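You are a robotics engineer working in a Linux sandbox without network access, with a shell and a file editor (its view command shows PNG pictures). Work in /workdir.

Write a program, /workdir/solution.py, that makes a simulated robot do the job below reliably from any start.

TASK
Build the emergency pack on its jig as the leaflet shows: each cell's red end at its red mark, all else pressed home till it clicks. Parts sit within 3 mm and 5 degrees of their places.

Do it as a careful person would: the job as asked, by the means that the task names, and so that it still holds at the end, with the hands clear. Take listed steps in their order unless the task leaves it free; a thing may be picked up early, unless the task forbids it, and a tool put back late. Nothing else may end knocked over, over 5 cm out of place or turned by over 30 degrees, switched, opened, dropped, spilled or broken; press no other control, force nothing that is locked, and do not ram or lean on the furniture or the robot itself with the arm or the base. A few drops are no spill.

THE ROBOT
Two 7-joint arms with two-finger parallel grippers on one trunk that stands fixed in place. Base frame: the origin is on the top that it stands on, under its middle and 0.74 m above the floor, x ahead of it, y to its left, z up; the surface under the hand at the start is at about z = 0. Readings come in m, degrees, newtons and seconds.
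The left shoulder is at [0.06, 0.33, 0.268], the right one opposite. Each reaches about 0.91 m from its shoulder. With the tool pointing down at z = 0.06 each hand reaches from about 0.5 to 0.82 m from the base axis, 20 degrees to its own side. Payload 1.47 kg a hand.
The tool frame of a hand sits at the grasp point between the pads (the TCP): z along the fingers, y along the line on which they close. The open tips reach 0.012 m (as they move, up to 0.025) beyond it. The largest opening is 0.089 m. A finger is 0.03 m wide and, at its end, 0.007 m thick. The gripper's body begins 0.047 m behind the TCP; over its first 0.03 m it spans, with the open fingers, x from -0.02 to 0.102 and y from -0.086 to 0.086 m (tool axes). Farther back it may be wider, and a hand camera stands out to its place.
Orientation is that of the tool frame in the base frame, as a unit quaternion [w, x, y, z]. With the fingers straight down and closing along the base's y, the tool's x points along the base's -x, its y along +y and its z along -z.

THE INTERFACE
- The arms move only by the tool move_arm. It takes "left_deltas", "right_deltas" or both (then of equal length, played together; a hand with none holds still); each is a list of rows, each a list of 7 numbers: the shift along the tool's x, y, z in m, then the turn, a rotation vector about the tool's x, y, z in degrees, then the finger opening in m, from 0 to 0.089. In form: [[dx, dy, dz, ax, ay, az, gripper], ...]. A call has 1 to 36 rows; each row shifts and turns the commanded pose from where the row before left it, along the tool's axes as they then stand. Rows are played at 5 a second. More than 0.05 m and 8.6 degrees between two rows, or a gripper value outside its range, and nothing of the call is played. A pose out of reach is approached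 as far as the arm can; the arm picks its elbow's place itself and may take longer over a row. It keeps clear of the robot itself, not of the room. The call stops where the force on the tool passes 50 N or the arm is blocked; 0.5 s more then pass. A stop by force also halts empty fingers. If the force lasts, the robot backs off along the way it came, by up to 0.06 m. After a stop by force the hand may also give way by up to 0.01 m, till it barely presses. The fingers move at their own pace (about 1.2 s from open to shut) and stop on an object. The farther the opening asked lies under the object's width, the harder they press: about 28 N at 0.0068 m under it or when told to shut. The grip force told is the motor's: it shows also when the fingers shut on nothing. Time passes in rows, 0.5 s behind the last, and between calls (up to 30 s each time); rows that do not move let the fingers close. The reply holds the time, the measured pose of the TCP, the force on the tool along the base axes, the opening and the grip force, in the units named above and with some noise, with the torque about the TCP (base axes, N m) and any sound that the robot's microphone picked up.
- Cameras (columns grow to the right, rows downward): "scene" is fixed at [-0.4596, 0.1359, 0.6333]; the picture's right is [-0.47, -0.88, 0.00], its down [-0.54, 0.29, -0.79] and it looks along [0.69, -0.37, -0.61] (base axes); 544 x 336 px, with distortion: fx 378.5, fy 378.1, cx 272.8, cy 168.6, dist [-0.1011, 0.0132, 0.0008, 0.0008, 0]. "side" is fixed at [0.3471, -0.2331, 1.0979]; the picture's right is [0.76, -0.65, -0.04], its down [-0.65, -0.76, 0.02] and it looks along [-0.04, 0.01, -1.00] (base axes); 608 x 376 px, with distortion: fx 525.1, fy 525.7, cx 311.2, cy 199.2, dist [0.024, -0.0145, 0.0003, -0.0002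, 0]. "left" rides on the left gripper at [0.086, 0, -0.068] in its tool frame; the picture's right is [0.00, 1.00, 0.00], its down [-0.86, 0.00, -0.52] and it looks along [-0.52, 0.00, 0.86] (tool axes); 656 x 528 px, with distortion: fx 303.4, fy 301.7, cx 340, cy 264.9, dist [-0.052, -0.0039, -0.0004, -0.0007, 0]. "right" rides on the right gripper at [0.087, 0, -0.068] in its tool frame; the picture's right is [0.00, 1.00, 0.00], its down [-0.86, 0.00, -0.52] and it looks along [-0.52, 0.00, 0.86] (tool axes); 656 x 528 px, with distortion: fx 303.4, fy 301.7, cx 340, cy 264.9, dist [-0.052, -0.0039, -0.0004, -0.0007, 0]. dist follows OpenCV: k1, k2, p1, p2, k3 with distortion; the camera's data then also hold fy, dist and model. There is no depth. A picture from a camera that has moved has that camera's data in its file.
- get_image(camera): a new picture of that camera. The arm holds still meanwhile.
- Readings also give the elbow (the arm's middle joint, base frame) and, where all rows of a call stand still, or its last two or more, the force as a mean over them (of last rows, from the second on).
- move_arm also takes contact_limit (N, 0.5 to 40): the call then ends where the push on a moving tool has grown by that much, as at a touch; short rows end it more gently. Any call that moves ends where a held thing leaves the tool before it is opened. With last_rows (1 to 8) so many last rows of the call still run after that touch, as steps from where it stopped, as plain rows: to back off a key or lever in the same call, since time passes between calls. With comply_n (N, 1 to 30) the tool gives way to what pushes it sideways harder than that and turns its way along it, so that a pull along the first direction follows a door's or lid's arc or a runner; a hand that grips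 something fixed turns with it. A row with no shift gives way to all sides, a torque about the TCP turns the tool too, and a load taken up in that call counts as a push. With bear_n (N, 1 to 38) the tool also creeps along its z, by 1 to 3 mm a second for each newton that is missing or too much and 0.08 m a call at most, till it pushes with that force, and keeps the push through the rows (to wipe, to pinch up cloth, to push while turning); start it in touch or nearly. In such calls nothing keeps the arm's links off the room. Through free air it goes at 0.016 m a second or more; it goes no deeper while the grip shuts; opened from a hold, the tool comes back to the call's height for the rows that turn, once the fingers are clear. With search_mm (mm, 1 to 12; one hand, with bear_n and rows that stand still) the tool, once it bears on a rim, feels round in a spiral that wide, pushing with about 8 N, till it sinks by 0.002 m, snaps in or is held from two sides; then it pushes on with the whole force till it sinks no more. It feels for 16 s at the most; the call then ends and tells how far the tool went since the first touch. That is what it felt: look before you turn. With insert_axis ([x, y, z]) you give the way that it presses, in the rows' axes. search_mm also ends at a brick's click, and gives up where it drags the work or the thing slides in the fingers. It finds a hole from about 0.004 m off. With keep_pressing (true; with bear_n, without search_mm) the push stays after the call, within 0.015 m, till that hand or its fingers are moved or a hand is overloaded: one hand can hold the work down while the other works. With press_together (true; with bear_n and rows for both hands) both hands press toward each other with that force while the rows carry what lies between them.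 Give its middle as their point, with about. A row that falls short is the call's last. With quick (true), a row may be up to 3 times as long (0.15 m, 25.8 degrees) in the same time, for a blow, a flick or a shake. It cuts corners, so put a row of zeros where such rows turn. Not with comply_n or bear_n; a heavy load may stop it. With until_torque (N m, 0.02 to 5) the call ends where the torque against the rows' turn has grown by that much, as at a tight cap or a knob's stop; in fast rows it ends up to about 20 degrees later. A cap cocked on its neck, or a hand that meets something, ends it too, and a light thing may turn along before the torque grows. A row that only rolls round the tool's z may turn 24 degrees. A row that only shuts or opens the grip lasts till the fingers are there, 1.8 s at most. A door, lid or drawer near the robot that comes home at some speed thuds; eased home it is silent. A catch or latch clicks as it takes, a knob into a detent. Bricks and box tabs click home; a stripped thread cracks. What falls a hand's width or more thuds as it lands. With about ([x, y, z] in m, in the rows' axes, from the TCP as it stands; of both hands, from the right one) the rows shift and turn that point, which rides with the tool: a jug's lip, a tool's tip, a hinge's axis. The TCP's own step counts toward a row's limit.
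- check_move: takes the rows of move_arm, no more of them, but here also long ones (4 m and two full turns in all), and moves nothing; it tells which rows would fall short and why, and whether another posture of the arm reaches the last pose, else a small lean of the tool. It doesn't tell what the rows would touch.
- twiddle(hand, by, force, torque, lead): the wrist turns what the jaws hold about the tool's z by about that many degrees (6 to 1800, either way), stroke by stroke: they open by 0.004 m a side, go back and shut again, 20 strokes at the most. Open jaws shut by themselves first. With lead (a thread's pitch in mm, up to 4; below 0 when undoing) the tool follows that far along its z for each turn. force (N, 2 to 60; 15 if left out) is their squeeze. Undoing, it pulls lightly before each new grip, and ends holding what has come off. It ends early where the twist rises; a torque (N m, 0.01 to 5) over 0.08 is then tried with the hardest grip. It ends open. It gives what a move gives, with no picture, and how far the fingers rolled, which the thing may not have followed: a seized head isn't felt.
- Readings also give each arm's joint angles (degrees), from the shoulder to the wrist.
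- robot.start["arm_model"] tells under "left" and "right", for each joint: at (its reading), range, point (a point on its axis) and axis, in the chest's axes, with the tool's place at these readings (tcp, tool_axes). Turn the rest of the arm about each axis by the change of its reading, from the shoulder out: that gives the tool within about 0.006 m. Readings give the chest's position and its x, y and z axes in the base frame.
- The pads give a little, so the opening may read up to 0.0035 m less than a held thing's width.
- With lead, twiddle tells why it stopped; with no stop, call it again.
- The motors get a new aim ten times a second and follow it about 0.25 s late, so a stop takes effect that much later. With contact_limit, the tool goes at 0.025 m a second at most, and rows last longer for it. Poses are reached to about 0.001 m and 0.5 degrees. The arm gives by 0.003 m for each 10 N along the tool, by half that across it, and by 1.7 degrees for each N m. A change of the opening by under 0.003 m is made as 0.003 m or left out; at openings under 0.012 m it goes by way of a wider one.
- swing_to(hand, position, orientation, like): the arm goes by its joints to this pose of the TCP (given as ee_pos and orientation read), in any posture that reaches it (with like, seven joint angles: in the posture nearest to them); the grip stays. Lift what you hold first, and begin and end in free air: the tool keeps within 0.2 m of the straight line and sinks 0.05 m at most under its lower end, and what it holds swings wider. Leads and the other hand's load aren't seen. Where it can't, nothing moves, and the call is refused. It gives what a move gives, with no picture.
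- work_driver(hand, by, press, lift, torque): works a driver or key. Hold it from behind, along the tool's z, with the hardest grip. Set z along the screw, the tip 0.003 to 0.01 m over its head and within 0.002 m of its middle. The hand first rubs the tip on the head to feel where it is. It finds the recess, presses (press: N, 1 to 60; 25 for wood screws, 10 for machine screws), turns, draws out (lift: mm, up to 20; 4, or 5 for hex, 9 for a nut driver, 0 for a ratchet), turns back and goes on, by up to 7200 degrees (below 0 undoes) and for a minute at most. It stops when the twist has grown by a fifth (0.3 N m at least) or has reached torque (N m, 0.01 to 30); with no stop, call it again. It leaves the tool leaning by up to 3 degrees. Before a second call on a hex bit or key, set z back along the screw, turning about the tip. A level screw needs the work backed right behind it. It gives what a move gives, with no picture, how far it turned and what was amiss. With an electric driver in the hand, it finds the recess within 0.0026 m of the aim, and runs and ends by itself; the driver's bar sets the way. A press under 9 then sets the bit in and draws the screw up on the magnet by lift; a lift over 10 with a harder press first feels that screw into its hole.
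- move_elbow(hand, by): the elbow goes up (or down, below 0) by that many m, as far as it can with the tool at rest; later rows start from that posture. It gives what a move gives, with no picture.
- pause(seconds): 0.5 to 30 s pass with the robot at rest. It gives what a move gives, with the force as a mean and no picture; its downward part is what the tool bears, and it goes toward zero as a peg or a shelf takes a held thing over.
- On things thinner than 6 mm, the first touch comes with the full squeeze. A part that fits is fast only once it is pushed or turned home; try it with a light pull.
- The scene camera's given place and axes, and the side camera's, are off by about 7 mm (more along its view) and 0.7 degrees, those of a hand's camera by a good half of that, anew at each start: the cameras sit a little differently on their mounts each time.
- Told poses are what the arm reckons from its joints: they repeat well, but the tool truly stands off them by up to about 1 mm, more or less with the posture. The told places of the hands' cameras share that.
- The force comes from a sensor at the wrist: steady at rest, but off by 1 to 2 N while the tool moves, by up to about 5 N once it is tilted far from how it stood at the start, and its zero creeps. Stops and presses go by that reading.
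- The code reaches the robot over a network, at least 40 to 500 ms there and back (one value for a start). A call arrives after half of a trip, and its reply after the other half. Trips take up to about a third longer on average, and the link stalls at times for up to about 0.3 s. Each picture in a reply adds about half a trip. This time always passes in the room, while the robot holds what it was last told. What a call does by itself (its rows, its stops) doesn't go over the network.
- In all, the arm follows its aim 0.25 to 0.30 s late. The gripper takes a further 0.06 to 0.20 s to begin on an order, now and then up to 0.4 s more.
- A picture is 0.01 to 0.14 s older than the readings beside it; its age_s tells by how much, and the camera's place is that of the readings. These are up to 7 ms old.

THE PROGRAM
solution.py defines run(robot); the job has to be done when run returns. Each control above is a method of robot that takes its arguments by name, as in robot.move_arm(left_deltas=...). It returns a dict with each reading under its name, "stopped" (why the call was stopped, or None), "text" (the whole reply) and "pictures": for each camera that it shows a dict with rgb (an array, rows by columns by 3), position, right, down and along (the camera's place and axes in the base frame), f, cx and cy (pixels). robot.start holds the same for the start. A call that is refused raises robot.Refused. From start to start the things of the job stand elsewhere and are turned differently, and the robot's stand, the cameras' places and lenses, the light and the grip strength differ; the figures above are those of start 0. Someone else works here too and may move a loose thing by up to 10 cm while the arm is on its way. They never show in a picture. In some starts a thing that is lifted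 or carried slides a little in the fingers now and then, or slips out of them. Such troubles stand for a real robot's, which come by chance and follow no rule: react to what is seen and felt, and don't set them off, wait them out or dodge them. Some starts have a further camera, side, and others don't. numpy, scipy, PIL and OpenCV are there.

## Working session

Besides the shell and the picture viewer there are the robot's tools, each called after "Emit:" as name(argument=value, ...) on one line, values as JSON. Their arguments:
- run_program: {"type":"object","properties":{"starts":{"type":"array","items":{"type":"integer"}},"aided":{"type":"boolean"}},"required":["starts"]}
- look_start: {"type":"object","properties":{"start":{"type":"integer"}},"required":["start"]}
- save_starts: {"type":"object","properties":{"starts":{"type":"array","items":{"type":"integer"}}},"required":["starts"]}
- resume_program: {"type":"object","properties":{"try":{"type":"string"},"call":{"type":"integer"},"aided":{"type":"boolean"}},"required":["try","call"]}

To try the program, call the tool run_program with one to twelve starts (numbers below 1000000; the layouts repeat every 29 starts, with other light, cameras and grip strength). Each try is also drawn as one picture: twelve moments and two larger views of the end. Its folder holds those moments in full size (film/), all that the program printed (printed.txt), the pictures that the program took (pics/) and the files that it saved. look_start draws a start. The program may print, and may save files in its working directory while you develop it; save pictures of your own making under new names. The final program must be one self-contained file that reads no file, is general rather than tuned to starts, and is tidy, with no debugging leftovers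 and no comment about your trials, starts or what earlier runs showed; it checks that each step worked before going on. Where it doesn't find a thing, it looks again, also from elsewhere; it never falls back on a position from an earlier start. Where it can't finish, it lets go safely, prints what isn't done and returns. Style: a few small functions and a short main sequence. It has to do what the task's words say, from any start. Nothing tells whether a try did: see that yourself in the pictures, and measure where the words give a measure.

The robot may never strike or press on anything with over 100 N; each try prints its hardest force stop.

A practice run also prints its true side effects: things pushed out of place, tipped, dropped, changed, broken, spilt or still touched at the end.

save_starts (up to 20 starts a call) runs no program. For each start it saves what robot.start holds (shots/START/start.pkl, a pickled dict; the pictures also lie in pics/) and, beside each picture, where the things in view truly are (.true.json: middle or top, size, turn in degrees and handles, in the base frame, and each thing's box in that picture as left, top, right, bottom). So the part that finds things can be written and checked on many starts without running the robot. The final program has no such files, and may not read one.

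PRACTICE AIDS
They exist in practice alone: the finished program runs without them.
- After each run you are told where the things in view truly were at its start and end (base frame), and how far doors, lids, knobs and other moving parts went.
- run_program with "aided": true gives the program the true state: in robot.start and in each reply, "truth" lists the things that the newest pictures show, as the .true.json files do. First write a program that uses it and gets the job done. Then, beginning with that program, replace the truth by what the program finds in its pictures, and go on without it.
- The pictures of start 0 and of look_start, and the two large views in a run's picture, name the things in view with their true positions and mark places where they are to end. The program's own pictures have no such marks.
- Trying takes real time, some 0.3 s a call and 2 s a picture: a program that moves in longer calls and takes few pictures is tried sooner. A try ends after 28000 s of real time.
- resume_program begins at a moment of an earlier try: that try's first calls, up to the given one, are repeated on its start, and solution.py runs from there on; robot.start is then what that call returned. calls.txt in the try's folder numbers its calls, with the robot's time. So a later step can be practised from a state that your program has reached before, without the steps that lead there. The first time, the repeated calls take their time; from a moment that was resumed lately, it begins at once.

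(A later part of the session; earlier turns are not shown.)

```bash
cd /workdir && cat src/c_kin.py src/d_arm.py
```

```text
# ---------------------------------------------------------------- kinematics and clearance

class Chain:
    """The kinematics of one arm, for many postures at once."""

    def __init__(self, model, chest):
        self.at, self.limits = np.radians(model['at']), np.radians(model['range'])
        self.points = np.array(model['point']) + chest
        self.axes = np.array(model['axis']) / np.linalg.norm(model['axis'], axis=1)[:, None]
        self.skews = np.array([np.cross(np.eye(3), a) for a in self.axes])
        self.tcp = np.array(model['tcp']) + chest
        self.tool = Rotation.from_matrix(np.transpose(model['tool_axes'])).as_matrix()
        self.foot, self.sense = self.points[0, :2], np.sign(self.axes[0, 2])

    def forward(self, q):
        """Tool poses, joint places and joint axes."""
        angles = np.atleast_2d(q) - self.at
        R, t, places, axes = np.eye(3), np.zeros((len(angles), 3)), [], []
        for a, point, axis, K in zip(angles.T[..., None, None], self.points, self.axes, self.skews):
            places.append(R @ point + t)
            R = R @ (np.eye(3) + np.sin(a) * K + (1 - np.cos(a)) * (K @ K))
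            axes.append(R @ axis)
            t = places[-1] - R @ point
        T = np.tile(np.eye(4), (len(angles), 1, 1))
        T[:, :3, :3], T[:, :3, 3] = R @ self.tool, R @ self.tcp + t
        return T, np.stack(places, 1), np.stack(axes, 1)

    def plain_posture(self, T):
        """A first guess for each pose, with the elbow up."""
        azimuth = np.arctan2(*(T[:, :2, 3] - .25 * T[:, :2, 2] - self.foot).T[::-1])
        roll = (np.arctan2(-T[:, 0, 1], T[:, 1, 1]) - azimuth) % (2 * np.pi) - np.pi
        q = np.tile(np.radians([0, 10, 0, 120, 0, 50, 0]), (len(T), 1))
        q[:, 0], q[:, 6] = self.sense * azimuth, -self.sense * roll
        return q

    def solve(self, T, near=None):
        """Joint angles for the poses T, and which of them are reached."""
        T = np.reshape(T, (-1, 4, 4))
        q = self.plain_posture(T) if near is None else np.zeros((len(T), 7)) + near
        for step in range(40 if near is None else 14):
            now, places, axes = self.forward(q)
            twist = Rotation.from_matrix(T[:, :3, :3] @ now[:, :3, :3].transpose(0, 2, 1)).as_rotvec()
            error = np.c_[T[:, :3, 3] - now[:, :3, 3], .2 * twist]
            J = np.concatenate([np.cross(axes, now[:, None, :3, 3] - places), .2 * axes], 2)
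            weight, aim = np.zeros_like(q), np.clip(q, -2.5, 2.5)
            if near is None and step < 32:
                weight[:, 2], aim[:, 2], weight[:, 6] = 1e-5, 0, 1e-4 * (abs(q[:, 6]) > 2.5)
            H = J @ J.transpose(0, 2, 1) + np.eye(7) * (weight[:, None] + (1e-3 if step < 6 else 3e-5))
            dq = np.linalg.solve(H, J @ error[..., None] + (weight * (aim - q))[..., None])[..., 0]
            dq /= np.maximum(1, abs(dq).max(1) / .3)[:, None]
            q = np.clip(q + dq, self.limits[:, 0] + .05, self.limits[:, 1] - .05)
        return q, np.linalg.norm(error, axis=1) < 3e-4

    def strain(self, q):
        """How awkward postures are: joints near their ends, a twisted or straight elbow, a reach behind the pole."""
        room = np.minimum(q - self.limits[:, 0], self.limits[:, 1] - q)
        wanted = np.radians([20, 20, 20, 12, 20, 20, 40])
        return (3 * (np.maximum(0, 1 - room / wanted) ** 2).sum(1) + q[:, 2] ** 2 + 2 * np.maximum(0, .8 - q[:, 3])
                + 4 * np.maximum(0, q[:, 0] - 1.7))


def tip_reach(opening):
    """How far the fingertips stand beyond the TCP at an opening."""
    return np.sqrt(.05 ** 2 - (opening / 2 - .011) ** 2) - .0253


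def hand_balls(opening):
    """The hand as balls (x, y, z, radius) in the tool frame."""
    half, tip = opening / 2 / MM, tip_reach(opening) / MM
    side = [(x, half + y, tip - z, 0) for x in (-15, 15) for y in (0, 6.5) for z in (0, 28)]
    side += [(x, half + 3.25, tip - 3.25, 3.25) for x in np.linspace(-11.75, 11.75, 6)]
    side += [(x, half + 3.25, tip - z, 3.25) for x in (-11.75, 11.75) for z in (8, 13, 18, 23)]
    side += [(x, half + 8, tip - z, 4) for x in (-5, 5) for z in (10, 17, 24)]
    side += [(0, half + 9, tip - 46, 15), (0, half + 24, tip - 60, 14), (0, 41 + .72 * half, -42 - .55 * half, 15),
             (0, 30, -66, 28), (0, 22, -100, 34), (-44, 7, -90, 17), (-44, 7, -107, 17)]
    middle = [(0, 0, -66, 27), (0, 0, -135, 44), (0, 10, -170, 47), (0, 0, -215, 44), (0, 0, -255, 44),
              (95, 0, -81, 20), (72, 0, -99, 10), (52, 0, -112, 10)]
    return np.array(side + [(x, -y, z, r) for x, y, z, r in side] + middle) * MM


@functools.cache
def hand_kind(millimetres):
    """The hand as its camera sees it: the pads exactly, the rest generously."""
    half, tip = millimetres / 2, tip_reach(millimetres * MM) / MM
    pad = [(x * side, half + y, tip - z) for side in (-1, 1) for y in (0, 6.5) for x, z in ((13, 0), (15, 2), (15, 39))]
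    links = [(x * side, y, z) for side in (-1, 1) for x, y, z in (
        (9, half + 5, tip - 6), (9, half + 13, tip - 6), (17, half + 1, tip - 36), (17, half + 24, tip - 36),
        (17, half - 8, tip - 55), (22, 0, -50), (22, 62 + .72 * half, -45))]
    pieces = [(colour, np.multiply(points, (1, side, 1))) for colour, points in (('black', pad), ('hidden', links))
              for side in (-1, 1)]
    return Kind('hand', 'black', [box('hidden', (-30, 34), (-70, 70), (-130, -44)), *pieces])


# The ends of the open fingers before a light ground, in the tool frame.
FINGERS = Thing(Kind('fingers', 'black', [
    patch('white', (-900, 900), (-900, 900), 100), box('hidden', (-30, 34), (-90, 90), (-60, -32)),
    *[box('black', x, np.multiply(side, y), (-40, z)) for side in (-1, 1) for x, y, z in (
        ((-13, 15), (46.4, 52.05), 11.35), ((-14.25, 12), (44.35, 47), 11.3), ((-9, 9), (47, 57.5), 0))]]), np.eye(4))


def arm_balls(places, axes):
    """The arm as balls, from its joint places and axes: (postures, balls, 4). The first five are its upper part."""
    shoulder, elbow, wrist = places[:, 1], places[:, 3], places[:, 5]
    upper, fore = places[:, 2] - shoulder, axes[:, 4] * ((elbow - wrist) * axes[:, 4]).sum(1, keepdims=True)
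    aside = axes * np.sign(axes[0, 0, 2])  # the arms are mirror images of each other
    centres = [shoulder + s * upper + out * aside[:, 1] for s, out in ((0, .065), (.3, .06), (.3, 0), (.55, 0), (.8, 0))]
    centres += [elbow - out * aside[:, 3] for out in (0, .065)]
    centres += [wrist + s * fore - out * aside[:, 3] for s, out in ((.9, .065), (.85, 0), (.68, 0), (.51, 0))]
    centres += [wrist + s * fore - out * aside[:, 5] for s, out in ((.34, .015), (.17, .045), (0, .045), (0, 0))]
    return np.pad(np.stack(centres, 1), ((0, 0), (0, 0), (0, 1)), constant_values=.056)


Block = collections.namedtuple('Block', 'into half rounding middle extent')


def block(T, half, rounding=0.):
    """An obstacle: a box of these half sizes at T, grown by a radius."""
    return Block(inverse(T), np.array(half, float), rounding, T[:3, 3], abs(T[:3, :3]) @ half + rounding)


TOP = block(shift(z=-1), (5, 5, 1))
CLUTTER = block(shift(z=-.975), (5, 5, 1))  # the layer in which a part may lie unseen


def balls_at(points):
    """Points as single balls without a radius."""
    return np.pad(np.reshape(points, (-1, 1, 3)), ((0, 0), (0, 0), (0, 1)))


def clearance(balls, blocks, ample=.04):
    """The least distance between the balls of each posture and the obstacles, as far as it is under ample."""
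    least = np.full(len(balls), ample)
    low, high = (balls[..., :3] - balls[..., 3:]).min(1) - ample, (balls[..., :3] + balls[..., 3:]).max(1) + ample
    for into, half, rounding, middle, extent in blocks:
        near = ((low < middle + extent) & (high > middle - extent)).all(1)
        if near.any():
            d = abs(moved(into, balls[near, :, :3])) - half
            distance = np.linalg.norm(np.maximum(d, 0), axis=2) + np.minimum(d.max(2), 0)
            least[near] = np.minimum(least[near], (distance - balls[near, :, 3]).min(1) - rounding)
    return least


def blocked(eye, rays, blocks):
    """Which unit rays from a point meet an obstacle before they meet the bench."""
    met, lengths = np.zeros(len(rays), bool), -eye[2] / np.minimum(rays[:, 2:], -.01)
    for into, half, rounding, *_ in blocks:
        start, ways = moved(into, eye), rays @ into[:3, :3].T
        if half[:2].any():
            met |= crosses(start, ways, -half - .006, half + .006)
        else:
            passing = start[2] - ways[:, 2] * (ways[:, :2] @ start[:2]) / (1.000001 - ways[:, 2] ** 2)
            toward = np.clip(passing, -half[2], half[2])[:, None] * (0, 0, 1) - start
            nearest = start + ways * np.clip((ways * toward).sum(1, keepdims=True), 0, lengths)
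            met |= np.linalg.norm(nearest - np.clip(nearest, -half, half), axis=1) < .85 * rounding
    return met


def stand_blocks(feet):
    """The robot's fixed pieces: the camera pole and the feet of the arms."""
    blocks = [block(shift(z=.02), (0, 0, .02), .057), block(shift(-.02, 0, .1), (.085, .018, .005), .009),
              block(shift(-.077, 0, .1), (0, 0, 0), .043), block(shift(-.08, 0, .41) @ turn(y=-14), (0, 0, .32), .022)]
    for x, y in feet:
        blocks += [block(shift(x, y, .14), (0, 0, .14), .063), block(shift(x - .07, y, .04), (.02, .015, .01), .015)]
    return blocks


# ---------------------------------------------------------------- the arms

OPEN = .089
SLACK = .012  # how much wider than a part the fingers are opened
GROWTH = np.reshape([.03, .04, .015], (3, 1, 1))  # the clearance gained per radian from a swing's ends, by group


class Arm:
    """One arm with its gripper and camera. While it holds a thing, held is that thing's pose in the tool frame.

    The camera sits off its mount by correction, and the joints stand off their readings by errors.
    """

    def __init__(self, robot, name, bench):
        self.robot, self.name, self.bench = robot, name, bench
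        self.chain = Chain(robot.start['arm_model'][name], np.array(robot.start['chest position']))
        self.opening, self.rest, self.correction, self.errors = OPEN, None, np.eye(4), np.zeros(7)
        self.load = self.held = self.holding = None
        self.trail, self.refused, self.stops = [], [], 0
        self.read(robot.start)
        self.aim = self.pose
        self.mount = inverse(self.pose) @ Picture(robot.start['pictures'][name]).camera

    def true(self, pose, q):
        """Where the tool truly is when it is told to be at a pose, in a posture."""
        true, told = self.chain.forward([q + self.errors, q])[0]
        return true @ inverse(told) @ pose

    def read(self, reply):
        w, x, y, z = reply[self.name + '_orientation']
        told, self.q = shift(*reply[self.name + '_ee_pos']), np.radians(reply[self.name + '_joint angles'])
        told[:3, :3] = Rotation.from_quat([x, y, z, w]).as_matrix()
        self.pose = self.true(told, self.q)
        self.width, self.squeeze = reply[self.name + '_opening'], reply[self.name + '_grasp_force']
        self.force = np.array(reply[self.name + '_ft_force'])  #dev
        self.bench.clicked |= any(sound in str(reply.get('heard')) for sound in ('snap', 'click'))
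        return reply

    def check_load(self):
        if self.load and (self.width < self.holding[0] - 4 * MM or self.squeeze < .2 * self.holding[1]):
            thing, self.load = self.load, None
            thing.pose, thing.stray = self.pose @ self.held, True
            thing.pose[2, 3] = .01
            self.bench.loose.append(thing)
            self.bench.falls[thing.kind] = thing.middle
            raise Trouble(f'the {thing.kind.name} slipped out of the fingers')

    def above(self, tool):
        return self.pose[2, 3] - tool[2, 3]

    @property
    def other(self):
        return next(arm for arm in self.bench.arms if arm is not self)

    @property
    def parked(self):
        return abs(self.q - self.rest).max() < .3

    @property
    def carried(self):
        """Points round the held thing, in the tool frame."""
        return moved(self.held, self.load.kind.shape.frame(count=7)) if self.load else np.zeros((0, 3))

    def picture(self):
        picture = Picture(self.robot.get_image(camera=self.name)['pictures'][self.name])
        self.pose = self.true(picture.camera @ inverse(self.mount), self.q)
        picture.camera = self.pose @ self.mount @ self.correction
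        self.bench.dress(picture, self)
        log_picture(self, picture)  #dev
        return picture

    def balls(self, q, opening, points=np.zeros((0, 3))):
        """The hand, with further points in its frame, and the links as balls in the base frame, for each posture."""
        T, places, axes = self.chain.forward(q)
        hand = np.r_[hand_balls(opening), np.c_[points, np.zeros(len(points))]]
        centres = hand[:, :3] @ T[:, :3, :3].transpose(0, 2, 1) + T[:, None, :3, 3]
        hand = np.concatenate([centres, np.broadcast_to(hand[:, 3:], centres.shape[:2] + (1,))], 2)
        return hand, arm_balls(places, axes)

    def blocks(self, q):
        """The arm in a posture as obstacles."""
        balls = np.concatenate(self.balls(q, self.opening), 1)[0]
        return [block(shift(*ball[:3]), (0, 0, 0), ball[3] + .022) for ball in balls if ball[3] > .014]

    def obstacles(self):
        """What a moving arm has to keep clear of, in groups."""
        return [CLUTTER], [thing.block() for thing in self.bench.things], self.bench.fixed + self.other.blocks(self.other.q)

    def rooms(self, q, groups, opening, points=np.zeros((0, 3))):
        """The clearance of postures from each group of obstacles and from the upper arm; links need less than the hand."""
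        hand, links = self.balls(q, opening, points)
        own = (np.linalg.norm(hand[:, :, None, :3] - links[:, None, :5, :3], axis=3) - hand[:, :, 3:] - .05).min((1, 2))
        return np.min([(own, clearance(hand, blocks), 2.5 * clearance(links[:, 4:], blocks, .016)) for blocks in groups], 1)

    def room(self, q, blocks, opening):
        return self.rooms(q, [blocks], opening)[0]

    def costs(self, poses, opening, things, lift=0., margin=0.):
        """Postures this high over tool poses, and how awkward each pose is: infinitely, if it cannot be taken.

        After failures the costs are shuffled a little, so that the next attempt goes another way.
        """
        low, ok = self.chain.solve(poses)
        q, cost = low.copy(), np.full(len(low), np.inf)
        if lift and ok.any():
            q[ok], ok[ok.copy()] = self.chain.solve([self.bench.over(T, lift) for T in np.asarray(poses)[ok]], low[ok])
        if ok.any():
            blocks = self.bench.fixed + self.other.blocks(self.other.rest)
            fixed = np.min([self.room(each[ok], blocks, opening) for each in ([low, q] if lift else [q])], 0)
            pieces = [piece for thing in things for piece in thing.pieces()]
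            near = np.min([self.room(low[ok], pieces, width) for width in (opening, max(0, opening - SLACK))], 0)
            tight = 1.5 * np.maximum(0, 1 - fixed / .04) ** 2 + 2.5 * np.maximum(0, 1 - near / .005) ** 2
            free = (fixed > .006) & (np.minimum(near, self.room(low[ok], [TOP], opening)) > margin)
            cost[ok] = np.where(free, self.chain.strain(low[ok]) + tight, np.inf)
        for posture in self.refused:
            cost += 5 * (abs(q - posture)[:, :6].max(1) < .2)
        luck = np.random.default_rng(self.bench.failures).random(len(q)) * min(self.bench.failures, 3) / 2
        return q, cost + luck + .3 * self.parked

    def waypoints(self, ends):
        """Postures for a swing to go by: with the hand drawn back from either end, then folded ones at random."""
        for q, T in zip(ends, self.chain.forward(ends)[0]):
            outward = np.r_[T[:2, 3] - self.chain.foot, .1]
            ways = np.array([(0, 0, 1), -T[:3, 2], outward / np.linalg.norm(outward)])
            postures, ok = self.chain.solve([shift(*way * far) @ T for far in (.05, .12, .25) for way in ways], q)
            yield from postures[ok]
        random = np.random.default_rng(self.bench.failures)
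        fold = np.radians([-15, 125 - 150 * (self.carried[:, 2].max(initial=.04) - .04)])  # higher with a hanging load
        for spread in np.linspace(0, 1, 100):
            q = ends[0] + (ends[1] - ends[0]) * random.choice([0, 1, random.random()], 7)
            shoulder, elbow = fold + spread * random.uniform(-.6, .6, 2)
            yield np.array([np.clip(q[0] + q[2] + spread * random.uniform(-.9, .9), -3, 3), shoulder, 0, elbow, 0,
                            np.pi - elbow - shoulder, q[6]])

    def route(self, goal):
        """Postures that lead to the goal posture through free air, if need be back the way the arm came; or None."""
        return self.search(goal, []) or self.trail and self.search(goal, self.trail[:-13:-1]) or None

    def search(self, goal, back):
        """Grows paths from the goal and from here, given the postures of a way back, until two of them meet."""
        ends, groups, points = np.array([self.q, goal]), self.obstacles(), self.carried
        least = self.rooms(ends, groups, self.opening, points)[:, None] - .003

        def advance(a, b):
            q = np.linspace(a, b, int(abs(b - a).max() / .025) + 2)
            wanted = np.minimum(.025, (least + GROWTH * abs(q[:, None] - ends).max(2)).min(2))
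            free = (self.rooms(q, groups, self.opening, points) > wanted).all(0)
            return b if free.all() else q[max(0, free.argmin() - 6)]

        def grow(tree, q):
            path = min(tree, key=lambda path: np.linalg.norm((path[-1] - q)[:6]) + .05 * len(path))
            path = [*path, advance(path[-1], q)]
            if abs(path[-1] - path[-2]).max() > .05:
                tree.append(path)
            return path

        def shortened(path):
            skip = next((i for i in range(len(path) - 1, 1, -1) if advance(path[0], path[i]) is path[i]), 1)
            return [path[skip], *shortened(path[skip:])] if len(path) > 1 else []

        trees = [[ends[0], *back[:count]] for count in range(len(back) + 1)], [[ends[1]]]
        for q in itertools.chain([goal], self.waypoints(ends)):
            for side in (1, -1):
                path = grow(trees[::side][0], q)
                rest = grow(trees[::side][1], path[-1])
                if rest[-1] is path[-1]:
                    return shortened((path + rest[-2::-1])[::side])
        return None

    def swing(self, goal):
        """Goes by the joints to a posture, once the other arm is out of the way."""
        if goal is not self.rest:
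            self.other.park()
        path = self.route(goal)
        if path is None:
            raise Trouble(f'the {self.name} arm has no free way')
        for station in path:
            self.trail.append(self.q)
            for q in np.linspace(self.q, station, int(abs(station - self.q)[0] / 1.1) + 2)[1:]:
                if abs(q - self.q).max() > .002:
                    self.swing_once(q)

    def swing_once(self, q):
        T = self.chain.forward(q)[0][0]
        x, y, z, w = Rotation.from_matrix(T[:3, :3]).as_quat().tolist()
        try:
            reply = self.read(self.robot.swing_to(hand=self.name, position=T[:3, 3].tolist(), orientation=[w, x, y, z],
                                                  like=np.degrees(q).tolist()))
        except self.robot.Refused as refusal:
            log('REFUSED', refusal, np.degrees(self.q), np.degrees(q))  #dev
            if abs(q - self.q).max() < .25:
                self.refused.append(q)
                raise Trouble(f'the {self.name} arm was refused: {refusal}')
            self.swing_once((self.q + q) / 2)
            return self.swing_once(q)
        self.aim = self.pose if reply['stopped'] else self.true(T, self.q)
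        log_swing(self, q, reply)  #dev
        self.check_load()
        if reply['stopped']:
            self.refused.append(q)
            self.stops += 1
            raise (Trouble if self.stops < 3 else Failure)(f'the {self.name} arm was stopped: {reply["stopped"]}')

    def park(self):
        if not self.parked:
            self.swing(self.rest)

    def play(self, rows, **options):
        reply = self.read(self.robot.move_arm(**{self.name + '_deltas': rows}, **options))
        for row in rows:
            self.aim = self.aim @ shift(*row[:3]) @ turn(*row[3:6])
        log_move(self, rows, options, reply)  #dev
        if reply['stopped'] or 'bear_n' in options or 'out of reach' in reply['text']:
            self.aim = self.pose
        self.check_load()
        return reply

    def line(self, goal, step=.015, **options):
        """Goes straight to a pose, in rows of about this length."""
        far, angle = gap(self.aim, goal)
        count = min(36, int(max(far / step, angle / 4)) + 1)
        twist = rotation_vector(inverse(self.aim) @ goal) / count
        way = (goal[:3, 3] - self.aim[:3, 3]) / count
        return self.play([[*((self.aim @ turn(*twist * i))[:3, :3].T @ way).tolist(), *twist.tolist(), self.opening]
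                          for i in range(count)], **options)

    def rise(self, height, **options):
        return self.line(self.bench.over(self.aim, height), **options)

    def stay(self, rows=1, **options):
        return self.play([[0, 0, 0, 0, 0, 0, self.opening]] * rows, **options)

    def bear(self, force, rows=8, **options):
        """Presses straight down with a force, giving way sideways."""
        axis = -self.pose[2, :3]
        return self.play([[*(axis * .05 * MM).tolist(), 0, 0, 0, self.opening]] * rows, bear_n=force, comply_n=2,
                         insert_axis=axis.tolist(), **options)

    def grip(self, opening):
        if opening != self.opening:
            self.opening = float(opening)
            self.stay()

    def prepare_grip(self, opening):
        """Sets the opening of the empty hand, after drawing it back if the fingers have no room for that."""
        if opening != self.opening:
            groups, widths = self.obstacles(), np.linspace(self.opening, opening, 4)
            for q in itertools.chain([self.q], self.waypoints([self.q, self.q])):
                if min(self.rooms(q, groups, width).min() for width in widths) > .005:
                    self.swing(q)
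                    break
            self.grip(opening)
```

```bash
cd /workdir && cat src/e_bench.py
```

```text
# ---------------------------------------------------------------- the bench

BENCH = np.array([.64, .43])  # half sizes; the jig is in the middle, partitions stand beyond its +x and +y
SQUARE = .01


def viewpoints(target, distance, pitches):
    """Tool poses all round a target that have it in the free middle of the hand camera's picture."""
    aim = np.array([.0865, 0, -.068]) + distance * np.array([-.36, 0, .93])
    return np.array([shift(*target) @ down(yaw, pitch) @ shift(*-aim) for yaw in range(0, 360, 20) for pitch in pitches])


def sameness(sights, target, pictures):
    """A cost for directions from a target that are like those of earlier pictures."""
    return sum(3 * (sights @ (picture.eye - target) / np.linalg.norm(picture.eye - target)) ** 4 for picture in pictures)


class Bench:
    """What is known of the bench: the jig, the leaflet, the parts, and which squares have been seen, and seen bare."""

    def __init__(self, robot):
        self.robot, self.clicked = robot, False
        self.arms = [Arm(robot, name, self) for name in ('left', 'right')]
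        self.stand = stand_blocks([arm.chain.foot for arm in self.arms])
        self.jig = self.leaflet = None
        self.loose, self.seated, self.falls, self.failures, self.misses = [], [], {}, 0, 0
        self.grid = np.stack(np.meshgrid(*[np.arange(SQUARE / 2 - half, half, SQUARE) for half in BENCH], [0]), -1)[:, :, 0]
        self.seen, self.bare = np.zeros((2, *self.grid.shape[:2]), bool)

    @property
    def things(self):
        return [self.jig, *self.seated, *self.loose]

    @property
    def wanted(self):
        return [kind for kind in KINDS if any(kind is step.kind for step in STEPS[len(self.seated):])]

    def parent(self, step):
        return next(thing for thing in (self.jig, *self.seated) if thing.kind is step.parent)

    def seat(self, step):
        return self.parent(step).pose @ step.seat

    @property
    def squares(self):
        return moved(self.jig.pose, self.grid)

    def under(self, blocks, margin):
        """Which squares lie within a margin of these obstacles."""
        return clearance(balls_at(self.squares), blocks).reshape(self.bare.shape) < margin

    def footprint(self, thing):
        """The squares that become bare when a thing is taken away; a cell leaves its rack behind."""
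        return self.under([] if thing.kind is CELL else [thing.block()], .015)

    @property
    def tall(self):
        """What stands up from the bench: the robot's stand and the leaflet with its prop."""
        if self.leaflet is None:
            return self.stand
        sheet, foot = self.leaflet.pose, self.leaflet.pose @ inverse(LEAN)
        return self.stand + [block(sheet @ shift(0, .153, -.038), (.215, .153, .035)),
                             block(sheet @ shift(0, .19, -.035), (.21, .115, .035), .012),
                             block(foot @ shift(0, .155, .09), (.21, .04, .09), .012)]

    @property
    def fixed(self):
        """The tall things, the berth that the robot keeps round the feet of its arms, and the partitions."""
        berths = [block(shift(*arm.chain.foot) @ shift(.019, 0, .061), (0, 0, 0), .065) for arm in self.arms]
        return self.tall + berths + [block(self.jig.pose @ shift(*side * (BENCH + 2 + out), low + 2), (2, 2, 2))
                                     for side in np.eye(2) for out, low in ((.005, -1), (-.01, .08))]

    def over(self, tool, height):
        """Where a tool pose is approached from: higher up in the plane of the pads, and back from a foot near by."""
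        outward = min((moved(tool, (0, 0, .02))[:2] - arm.chain.foot for arm in self.arms), key=np.linalg.norm)
        level = np.cross(tool[:3, 1], (0, 0, 1)) / np.linalg.norm(tool[:2, 1])
        back = level * np.sign(level[:2] @ outward) * (np.linalg.norm(outward) < .115)
        return shift(*np.cross(level, tool[:3, 1]) * height + back * abs(height) / 2) @ tool

    def dress(self, picture, taker=None):
        """Tells a picture what is in view, and hides the robot, the leaflet and the room in it."""
        if taker:
            tool = inverse(taker.mount @ taker.correction)
            picture.riders = {Thing(hand_kind(round(taker.width / MM)), taker.pose): tool}
            if taker.load:
                picture.riders[taker.load] = tool @ taker.held
        picture.scene = [self.leaflet, self.jig, *self.seated] if self.leaflet else []
        blocks = [*self.tall]
        for arm in self.arms:
            links = arm.balls(arm.q, arm.opening)[1][0]
            blocks += [block(shift(*b[:3]), (0, 0, 0), b[3]) for b in links] if arm is taker else arm.blocks(arm.q)

        def covered(rays):
            mask = blocked(picture.eye, rays, blocks) | (rays[:, 2] > -.1)
            for thing, local in picture.riders.items():
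                mask |= thing.kind.shape.hit(local, rays @ picture.camera[:3, :3])[1] >= 0
            return mask

        def beyond(rays, height, margin):
            points = picture.eye + rays * (height - picture.eye[2]) / np.minimum(rays[:, 2:], -.1)
            return (abs(moved(inverse(self.jig.pose), points)[:, :2]) > BENCH + margin).any(1)

        picture.hide(covered)
        if self.leaflet:
            picture.hide(lambda rays: beyond(rays, .025, .01))
            picture.hide(lambda rays: beyond(rays, 0, -.01), CELL.shape.colours)

    def find_jig(self):
        """Finds the jig, and the leaflet behind it, which tells the jig's ends apart."""
        shots = self.robot.start['pictures']
        for attempt in range(5):
            pictures = [Picture(data) for data in shots.values()]
            for name, picture in zip(shots, pictures):
                self.dress(picture, next((arm for arm in self.arms if arm.name == name), None))
            jigs = [jig for picture in pictures for jig in candidates(picture, JIG, [])]
            votes = {jig: sum(other.score for other in jigs if gap(jig.pose, other.pose)[0] < .04) for jig in jigs}
            if max(votes.values(), default=0) > .9:
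                self.jig = max(jigs, key=lambda jig: votes[jig] + jig.score - .2 * jig.distance)
                if self.find_leaflet(pictures):
                    return
            for arm in self.arms:
                arm.line(raised(arm.pose, .02) @ turn(z=-35 * np.sign(arm.q[6]) * arm.chain.sense), contact_limit=8)
            shots = {name: self.robot.get_image(camera=name)['pictures'][name] for name in shots}
        raise Trouble('the jig and the leaflet were not found')

    def find_leaflet(self, pictures):
        sheet = np.random.default_rng(0).uniform((-.26, -.05, 0), (.26, .355, 0), (400, 3))
        on_it = np.where((abs(sheet - LEAFLET.shape.middle) < LEAFLET.shape.size / 2)[:, :2].all(1), 1, -1)
        paper = np.zeros(len(COLOURS))
        paper[[CODE['grey'], CODE['bench'], CODE['wall']]] = .5, -1, -1

        def rate(poses):
            points = (poses @ LEAN)[:, None, :3, 3] + sheet @ (poses @ LEAN)[:, :3, :3].transpose(0, 2, 1)
            return sum(paper[picture.colour_at(picture.project(points))] @ on_it for picture in pictures) / len(sheet)

        behind = planar(*np.meshgrid(np.arange(-.2, .21, .03), np.arange(.05, .28, .025), (-8, 0, 8)))
        sides = [self.jig.pose, self.jig.pose @ turn(z=180)]
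        (pose, score), side = max(((climb(rate, side @ behind, .02, 5), side) for side in sides), key=lambda s: s[0][1])
        log('leaflet', score, [float(round(climb(rate, side @ behind, .02)[1], 2)) for side in sides])  #dev
        if score > .5:
            leaflet = Thing(LEAFLET, pose @ LEAN)
            leaflet.pose = settle(leaflet, pictures, (8, 5), (5, 5, 0, 0, 0, 2))[0]
            self.jig.pose, self.leaflet = side, leaflet
        return self.leaflet is not None

    def make_room(self):
        """Folds each arm into a posture, turned away from the work, in which it waits."""
        for arm in self.arms:
            q = np.radians([(yaw, shoulder, 0, elbow, 0, 180 - shoulder - elbow, 0) for yaw in range(-90, 86, 5)
                            for shoulder, elbow in ((-22, 108), (-22, 90), (-8, 75))])
            hands = arm.chain.forward(q)[0][:, :2, 3]
            work, mate = (np.linalg.norm(hands - spot, axis=1) for spot in (self.jig.pose[:2, 3], arm.other.chain.foot))
            worth = np.minimum(work, .55) + np.minimum(mate, .8) - .05 * abs(q[:, 0] - q[work.argmin(), 0]) + .1 * q[:, 3]
            arm.rest = q[np.argmax(worth + 50 * arm.room(q, self.fixed, OPEN))]
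        with contextlib.suppress(Trouble):
            self.arms[1].park()
        for arm in self.arms:
            arm.park()

    def look(self, target, distance, arms=None, pitches=(25, 0, -20), wish=lambda sights: 0):
        """Takes a hand camera to where it sees the target; wish is the cost of each direction from the target."""
        for farther, leans in (((1, 1.35), pitches), ((1, 1.5, 2.2), (40, 20, -10, -35, -50, -60))):
            poses = np.concatenate([viewpoints(target, distance * factor, leans) for factor in farther])
            for arm, posture in self.best_views(target, poses, distance, arms or self.arms, wish)[:4]:
                with contextlib.suppress(Trouble):
                    arm.prepare_grip(OPEN)
                    arm.swing(posture)
                    return arm, arm.picture()
        raise Trouble('no camera can get a view of the place')

    def best_views(self, target, poses, distance, arms, wish):
        """The arms and postures that take these tool poses with a free sight of the target, the best first."""
        sights = poses[:, :3, :3] @ self.arms[0].mount[:3, 3] + poses[:, :3, 3] - target
        lines = target + sights[:, None] * np.linspace(.1, 1, 10)[:, None]
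        hidden = clearance(np.concatenate([lines, 0 * lines[..., :1]], 2), self.tall) < 0
        lengths = np.linalg.norm(sights, axis=1)
        options = []
        for arm in arms:
            q, cost = arm.costs(poses, OPEN, self.things, margin=.01)
            cost += wish(sights / lengths[:, None]) + 3 * (lengths / distance - 1) + 9 * hidden
            cost += .12 * abs(q - arm.q).max(1)
            options += [(c, arm, posture) for c, posture in zip(cost, q) if c < 9]
        return [option[1:] for option in sorted(options, key=lambda option: option[0])]

    def views_of_jig(self):
        """Pictures from all round the jig, each with the arm that took it, its pose and its posture."""
        for arm in self.arms:
            for along, way, pitch in ((-.09, 90, -10), (.09, 90, 20), (.03, 180, 0), (0, 270, 20), (-.03, 0, 10)):
                side = self.jig.pose[:3, :3] @ turn(z=way)[:3, 0]
                with contextlib.suppress(Trouble):
                    picture = self.look(moved(self.jig.pose, (along, 0, 0)), .23, [arm], (pitch, 0, 35),
                                        lambda sights: 2 - 4 * sights @ side)[1]
                    yield picture, arm, arm.pose, arm.q

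    def fit_arms(self, views):
        """Finds the jig's exact place and the errors of the joints and the hand cameras; returns how well they fit."""
        rough, taken = self.jig.pose, {arm: [view[0] for view in views if view[1] is arm] for _, arm, _, _ in views}

        def assume(x):
            self.jig.pose = rough @ nudge(x)
            for arm, own in zip(self.arms, x[6:].reshape(2, -1)):
                arm.correction, arm.errors = nudge(own), np.radians(own[6:])
            for picture, arm, pose, q in views:
                picture.camera = arm.true(pose, q) @ arm.mount @ arm.correction
            return ([inverse(view[0].camera) @ self.jig.pose for view in views]
                    + [inverse(arm.mount @ arm.correction) for arm in taken])

        x, support = adjust([(view[0], self.jig) for view in views] + [(blend(taken[arm]), FINGERS) for arm in taken],
                            assume, (5, 5, 0, 0, 0, 2, *2 * (3, 3, 6, .35, .35, .35, *7 * [.03])), (16, 10, 5, 3, 2, 2))
        assume(x)
        log('calibrated', x[:6], x[6:19], x[19:], support)  #dev
        return support

    def calibrate(self):
        """Checks the arms and their cameras against the jig, and takes in what else those pictures show."""
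        views = list(self.views_of_jig())
        pictures = [view[0] for view in views]
        if len(pictures) < 3:
            raise Trouble('the hand cameras could not get round the jig')
        self.jig.pose = settle(self.jig, pictures, (40, 30, 20), (20, 20, 0, 0, 0, 4))[0]
        if self.fit_arms(views) < .4:
            raise Trouble('the cameras could not be checked against the jig')
        pose, support = settle(self.leaflet, pictures, (30, 20, 10, 4), (15, 15, 0, 0, 0, 4))
        log('leaflet', inverse(self.leaflet.pose @ inverse(LEAN)) @ pose[:, 3] * 1e3, support)  #dev
        if support > .25:
            self.leaflet.pose = pose
        for picture in pictures:
            self.update(picture)

    def update(self, picture):
        """Takes in the loose parts that a picture shows, and forgets those that it shows to be gone."""
        squares = self.squares
        colours = picture.colour_at(picture.project(squares))
        near = np.linalg.norm(squares - picture.eye, axis=2) < .5
        self.seen |= near & (colours != CODE['hidden'])
        self.bare |= near & (colours == CODE['bench'])
        for thing in list(self.loose):
            colours = picture.colour_at(picture.project(moved(thing.pose, thing.kind.shape.skin[0])))
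            if np.mean(colours == CODE['bench']) > .7 and np.linalg.norm(thing.middle - picture.eye) < .4:
                self.loose.remove(thing)
        for thing in detect(picture, self.wanted, [self.jig, *self.seated]):
            rivals = [other for other in self.loose if overlap(thing, other)]
            if thing.merit > .2 and all(thing.merit > other.merit for other in rivals):
                self.loose = [other for other in self.loose if other not in rivals] + [thing]
        log_things(self)  #dev

    def explore(self, near):
        """Looks at a stretch of the bench near a point that has not been seen yet, if there is one."""
        squares = self.squares
        feet = np.min([np.linalg.norm(squares[..., :2] - arm.chain.foot, axis=2) for arm in self.arms], 0)
        unseen = ~self.seen & (feet < .9) & ~self.under(self.tall, .015) & (abs(self.grid[..., :2]) < BENCH - .02).all(2)
        unseen &= ~self.under([block(self.leaflet.pose @ inverse(LEAN) @ shift(y=.5), (.23, .45, 1))], 0)
        worth = cv2.blur(unseen.astype(float), (21, 21)) * unseen
        if worth.max() < .02:
            return False
        target = squares[np.unravel_index(np.argmax(worth * np.exp(-np.linalg.norm(squares - near, axis=2) / .15)), feet.shape)]
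        self.seen |= np.linalg.norm(squares - target, axis=2) < .04
        with contextlib.suppress(Trouble):
            self.update(self.look(target, .3, pitches=(10, -5, -20))[1])
        return True

    def openness(self, spots, points, thing):
        """How far the points, taken to each of the spots, stay from anything but bare bench and this thing."""
        free = self.bare | self.footprint(thing)
        free &= ~self.under([other.block() for other in self.things if other is not thing] + self.tall, .006)
        distance = (cv2.distanceTransform(np.pad(free, 1).astype(np.uint8), cv2.DIST_L2, 5) - .5) * SQUARE
        local = inverse(self.jig.pose) @ spots
        places = points @ local[:, :2, :3].transpose(0, 2, 1) + local[:, None, :2, 3]
        return sample(distance, (places + BENCH) / SQUARE + .5).min(1)

    def suspects(self, kind):
        """The loose things that may be of a kind, the likeliest first; small ones are easily mistaken from afar."""
        return sorted((thing for thing in self.loose if thing.kind is kind or kind.small and thing.kind.small
                       and not thing.sure and FAMILY[thing.kind.mark] == FAMILY[kind.mark]),
                      key=lambda thing: -thing.score - (thing.kind is kind) - thing.sure - 3 * thing.stray)

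    def survey(self):
        """Looks over the bench until there is something for each step."""
        for _ in range(10):
            alikes = [(kind.small and FAMILY[kind.mark]) or kind.name for kind, _, _ in STEPS]
            found = [(t.kind.small and FAMILY[t.kind.mark]) or t.kind.name for t in self.loose if t.score > .65]
            if all(found.count(key) >= alikes.count(key) for key in alikes) or not self.explore(self.jig.middle):
                return

    def close_look(self, thing):
        """A picture of a thing from near by; of a small one aslant, so that its sides show."""
        others = [other.block() for other in self.things if other is not thing]

        def wish(sights):
            screened = clearance(balls_at(thing.middle + .015 * sights), others) < .012
            return thing.kind.small * (5 * np.maximum(0, sights[:, 2] - .7) + 2 * screened)

        return self.look(thing.middle, .09 + .4 * thing.kind.shape.size.max(), pitches=(25, 5, -20), wish=wish)[1]

    def examine(self, thing):
        """Looks closely at a thing until it is clear what it is and how it lies; None if it is not there."""
        expected, picture = thing, self.close_look(thing)
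        self.update(picture)
        near = [other for other in self.suspects(thing.kind) if np.linalg.norm(other.middle - thing.middle) < .02]
        if not near:
            return None
        thing, pictures = near[0], [picture]
        if thing.kind.small:
            kinds = [kind for kind in self.wanted if kind.small and FAMILY[kind.mark] == FAMILY[thing.kind.mark]]
            while True:
                best, second, *_ = guesses = identify(kinds, pictures, thing.middle, expected)
                log_guesses(guesses)  #dev
                if best.score > max(1.3, second.score + .15) or len(pictures) == 3:
                    break
                bottoms = -np.array([best.pose[:3, 2], second.pose[:3, 2]])
                pictures.append(self.look(best.middle, .1, wish=lambda sights: (
                    3 - 4 * (sights @ bottoms.T).max(1) + sameness(sights, best.middle, pictures)))[1])
            thing.kind, thing.pose, thing.lead = best.kind, best.pose, min(.2, best.score - second.score)
        thing.sure = True
        return thing

    def look_round(self, place, distance):
        """Three pictures of a place from different sides."""
        pictures = []
        for _ in range(3):
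            pictures.append(self.look(place, distance, wish=lambda sights: sameness(sights, place, pictures))[1])
        return pictures

    def rummage(self, step, place):
        """Looks for a part near a place, however it may lie; returns it if it is astray on or against other things."""
        for second in (False, True):
            pictures = self.look_round(place, .14 + .3 * step.kind.shape.size.max())
            for picture in pictures:
                picture.scene += [other for other in self.loose if other.score > .7]
            thing = locate(step.kind, pictures, self.seat(step))
            if thing is None:
                for picture in pictures:
                    self.update(picture)
                return None
            others = [other.block() for other in (self.leaflet, *self.things) if other.score > .6]
            thing.stray = (clearance(balls_at(moved(thing.pose, step.kind.shape.frame())), others).min() < 8 * MM
                           or thing.corners[:, 2].min() > 5 * MM or not step.kind.small and thing.pose[2, 2] < .995)
            if second or not thing.stray or np.linalg.norm((thing.middle - place)[:2]) < .035:
                self.loose.append(thing)
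                return thing if thing.stray else None
            place = thing.middle

    def follow_up(self, step, suspect, thorough):
        """The part that a suspect turns out to be, or None."""
        self.loose.remove(suspect)
        with contextlib.suppress(Trouble):
            thing = None if suspect.stray or thorough else self.examine(suspect)
            if thing is None and (suspect.stray or suspect.score > .8 and suspect.kind is step.kind):
                return self.rummage(step, suspect.middle)
            return thing
        return None

    def find(self, step):
        """The loose part for a step, freshly examined."""
        last, rounds = self.jig.middle, 0
        for looks in range(40):
            thing = next(iter(self.suspects(step.kind)), None)
            if thing:
                last = last if looks else thing.middle
                thing = self.follow_up(step, thing, not looks and self.failures % 4 == 3)
            elif not rounds or not self.explore(last):
                if rounds == 2:
                    break
                place = self.jig.middle if self.misses % 2 else self.falls.get(step.kind, self.jig.middle)
                thing = self.rummage(step, place) if rounds else None
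                self.seen[:], rounds = False, rounds + 1
            if thing and thing.kind is step.kind:
                return thing
        self.misses += 1
        for thing in self.loose:  # the part may have been taken for another
            thing.sure, thing.distance = False, 1.
        raise (Trouble if self.misses < 4 else Failure)(f'no {step.kind.name} was found')
```

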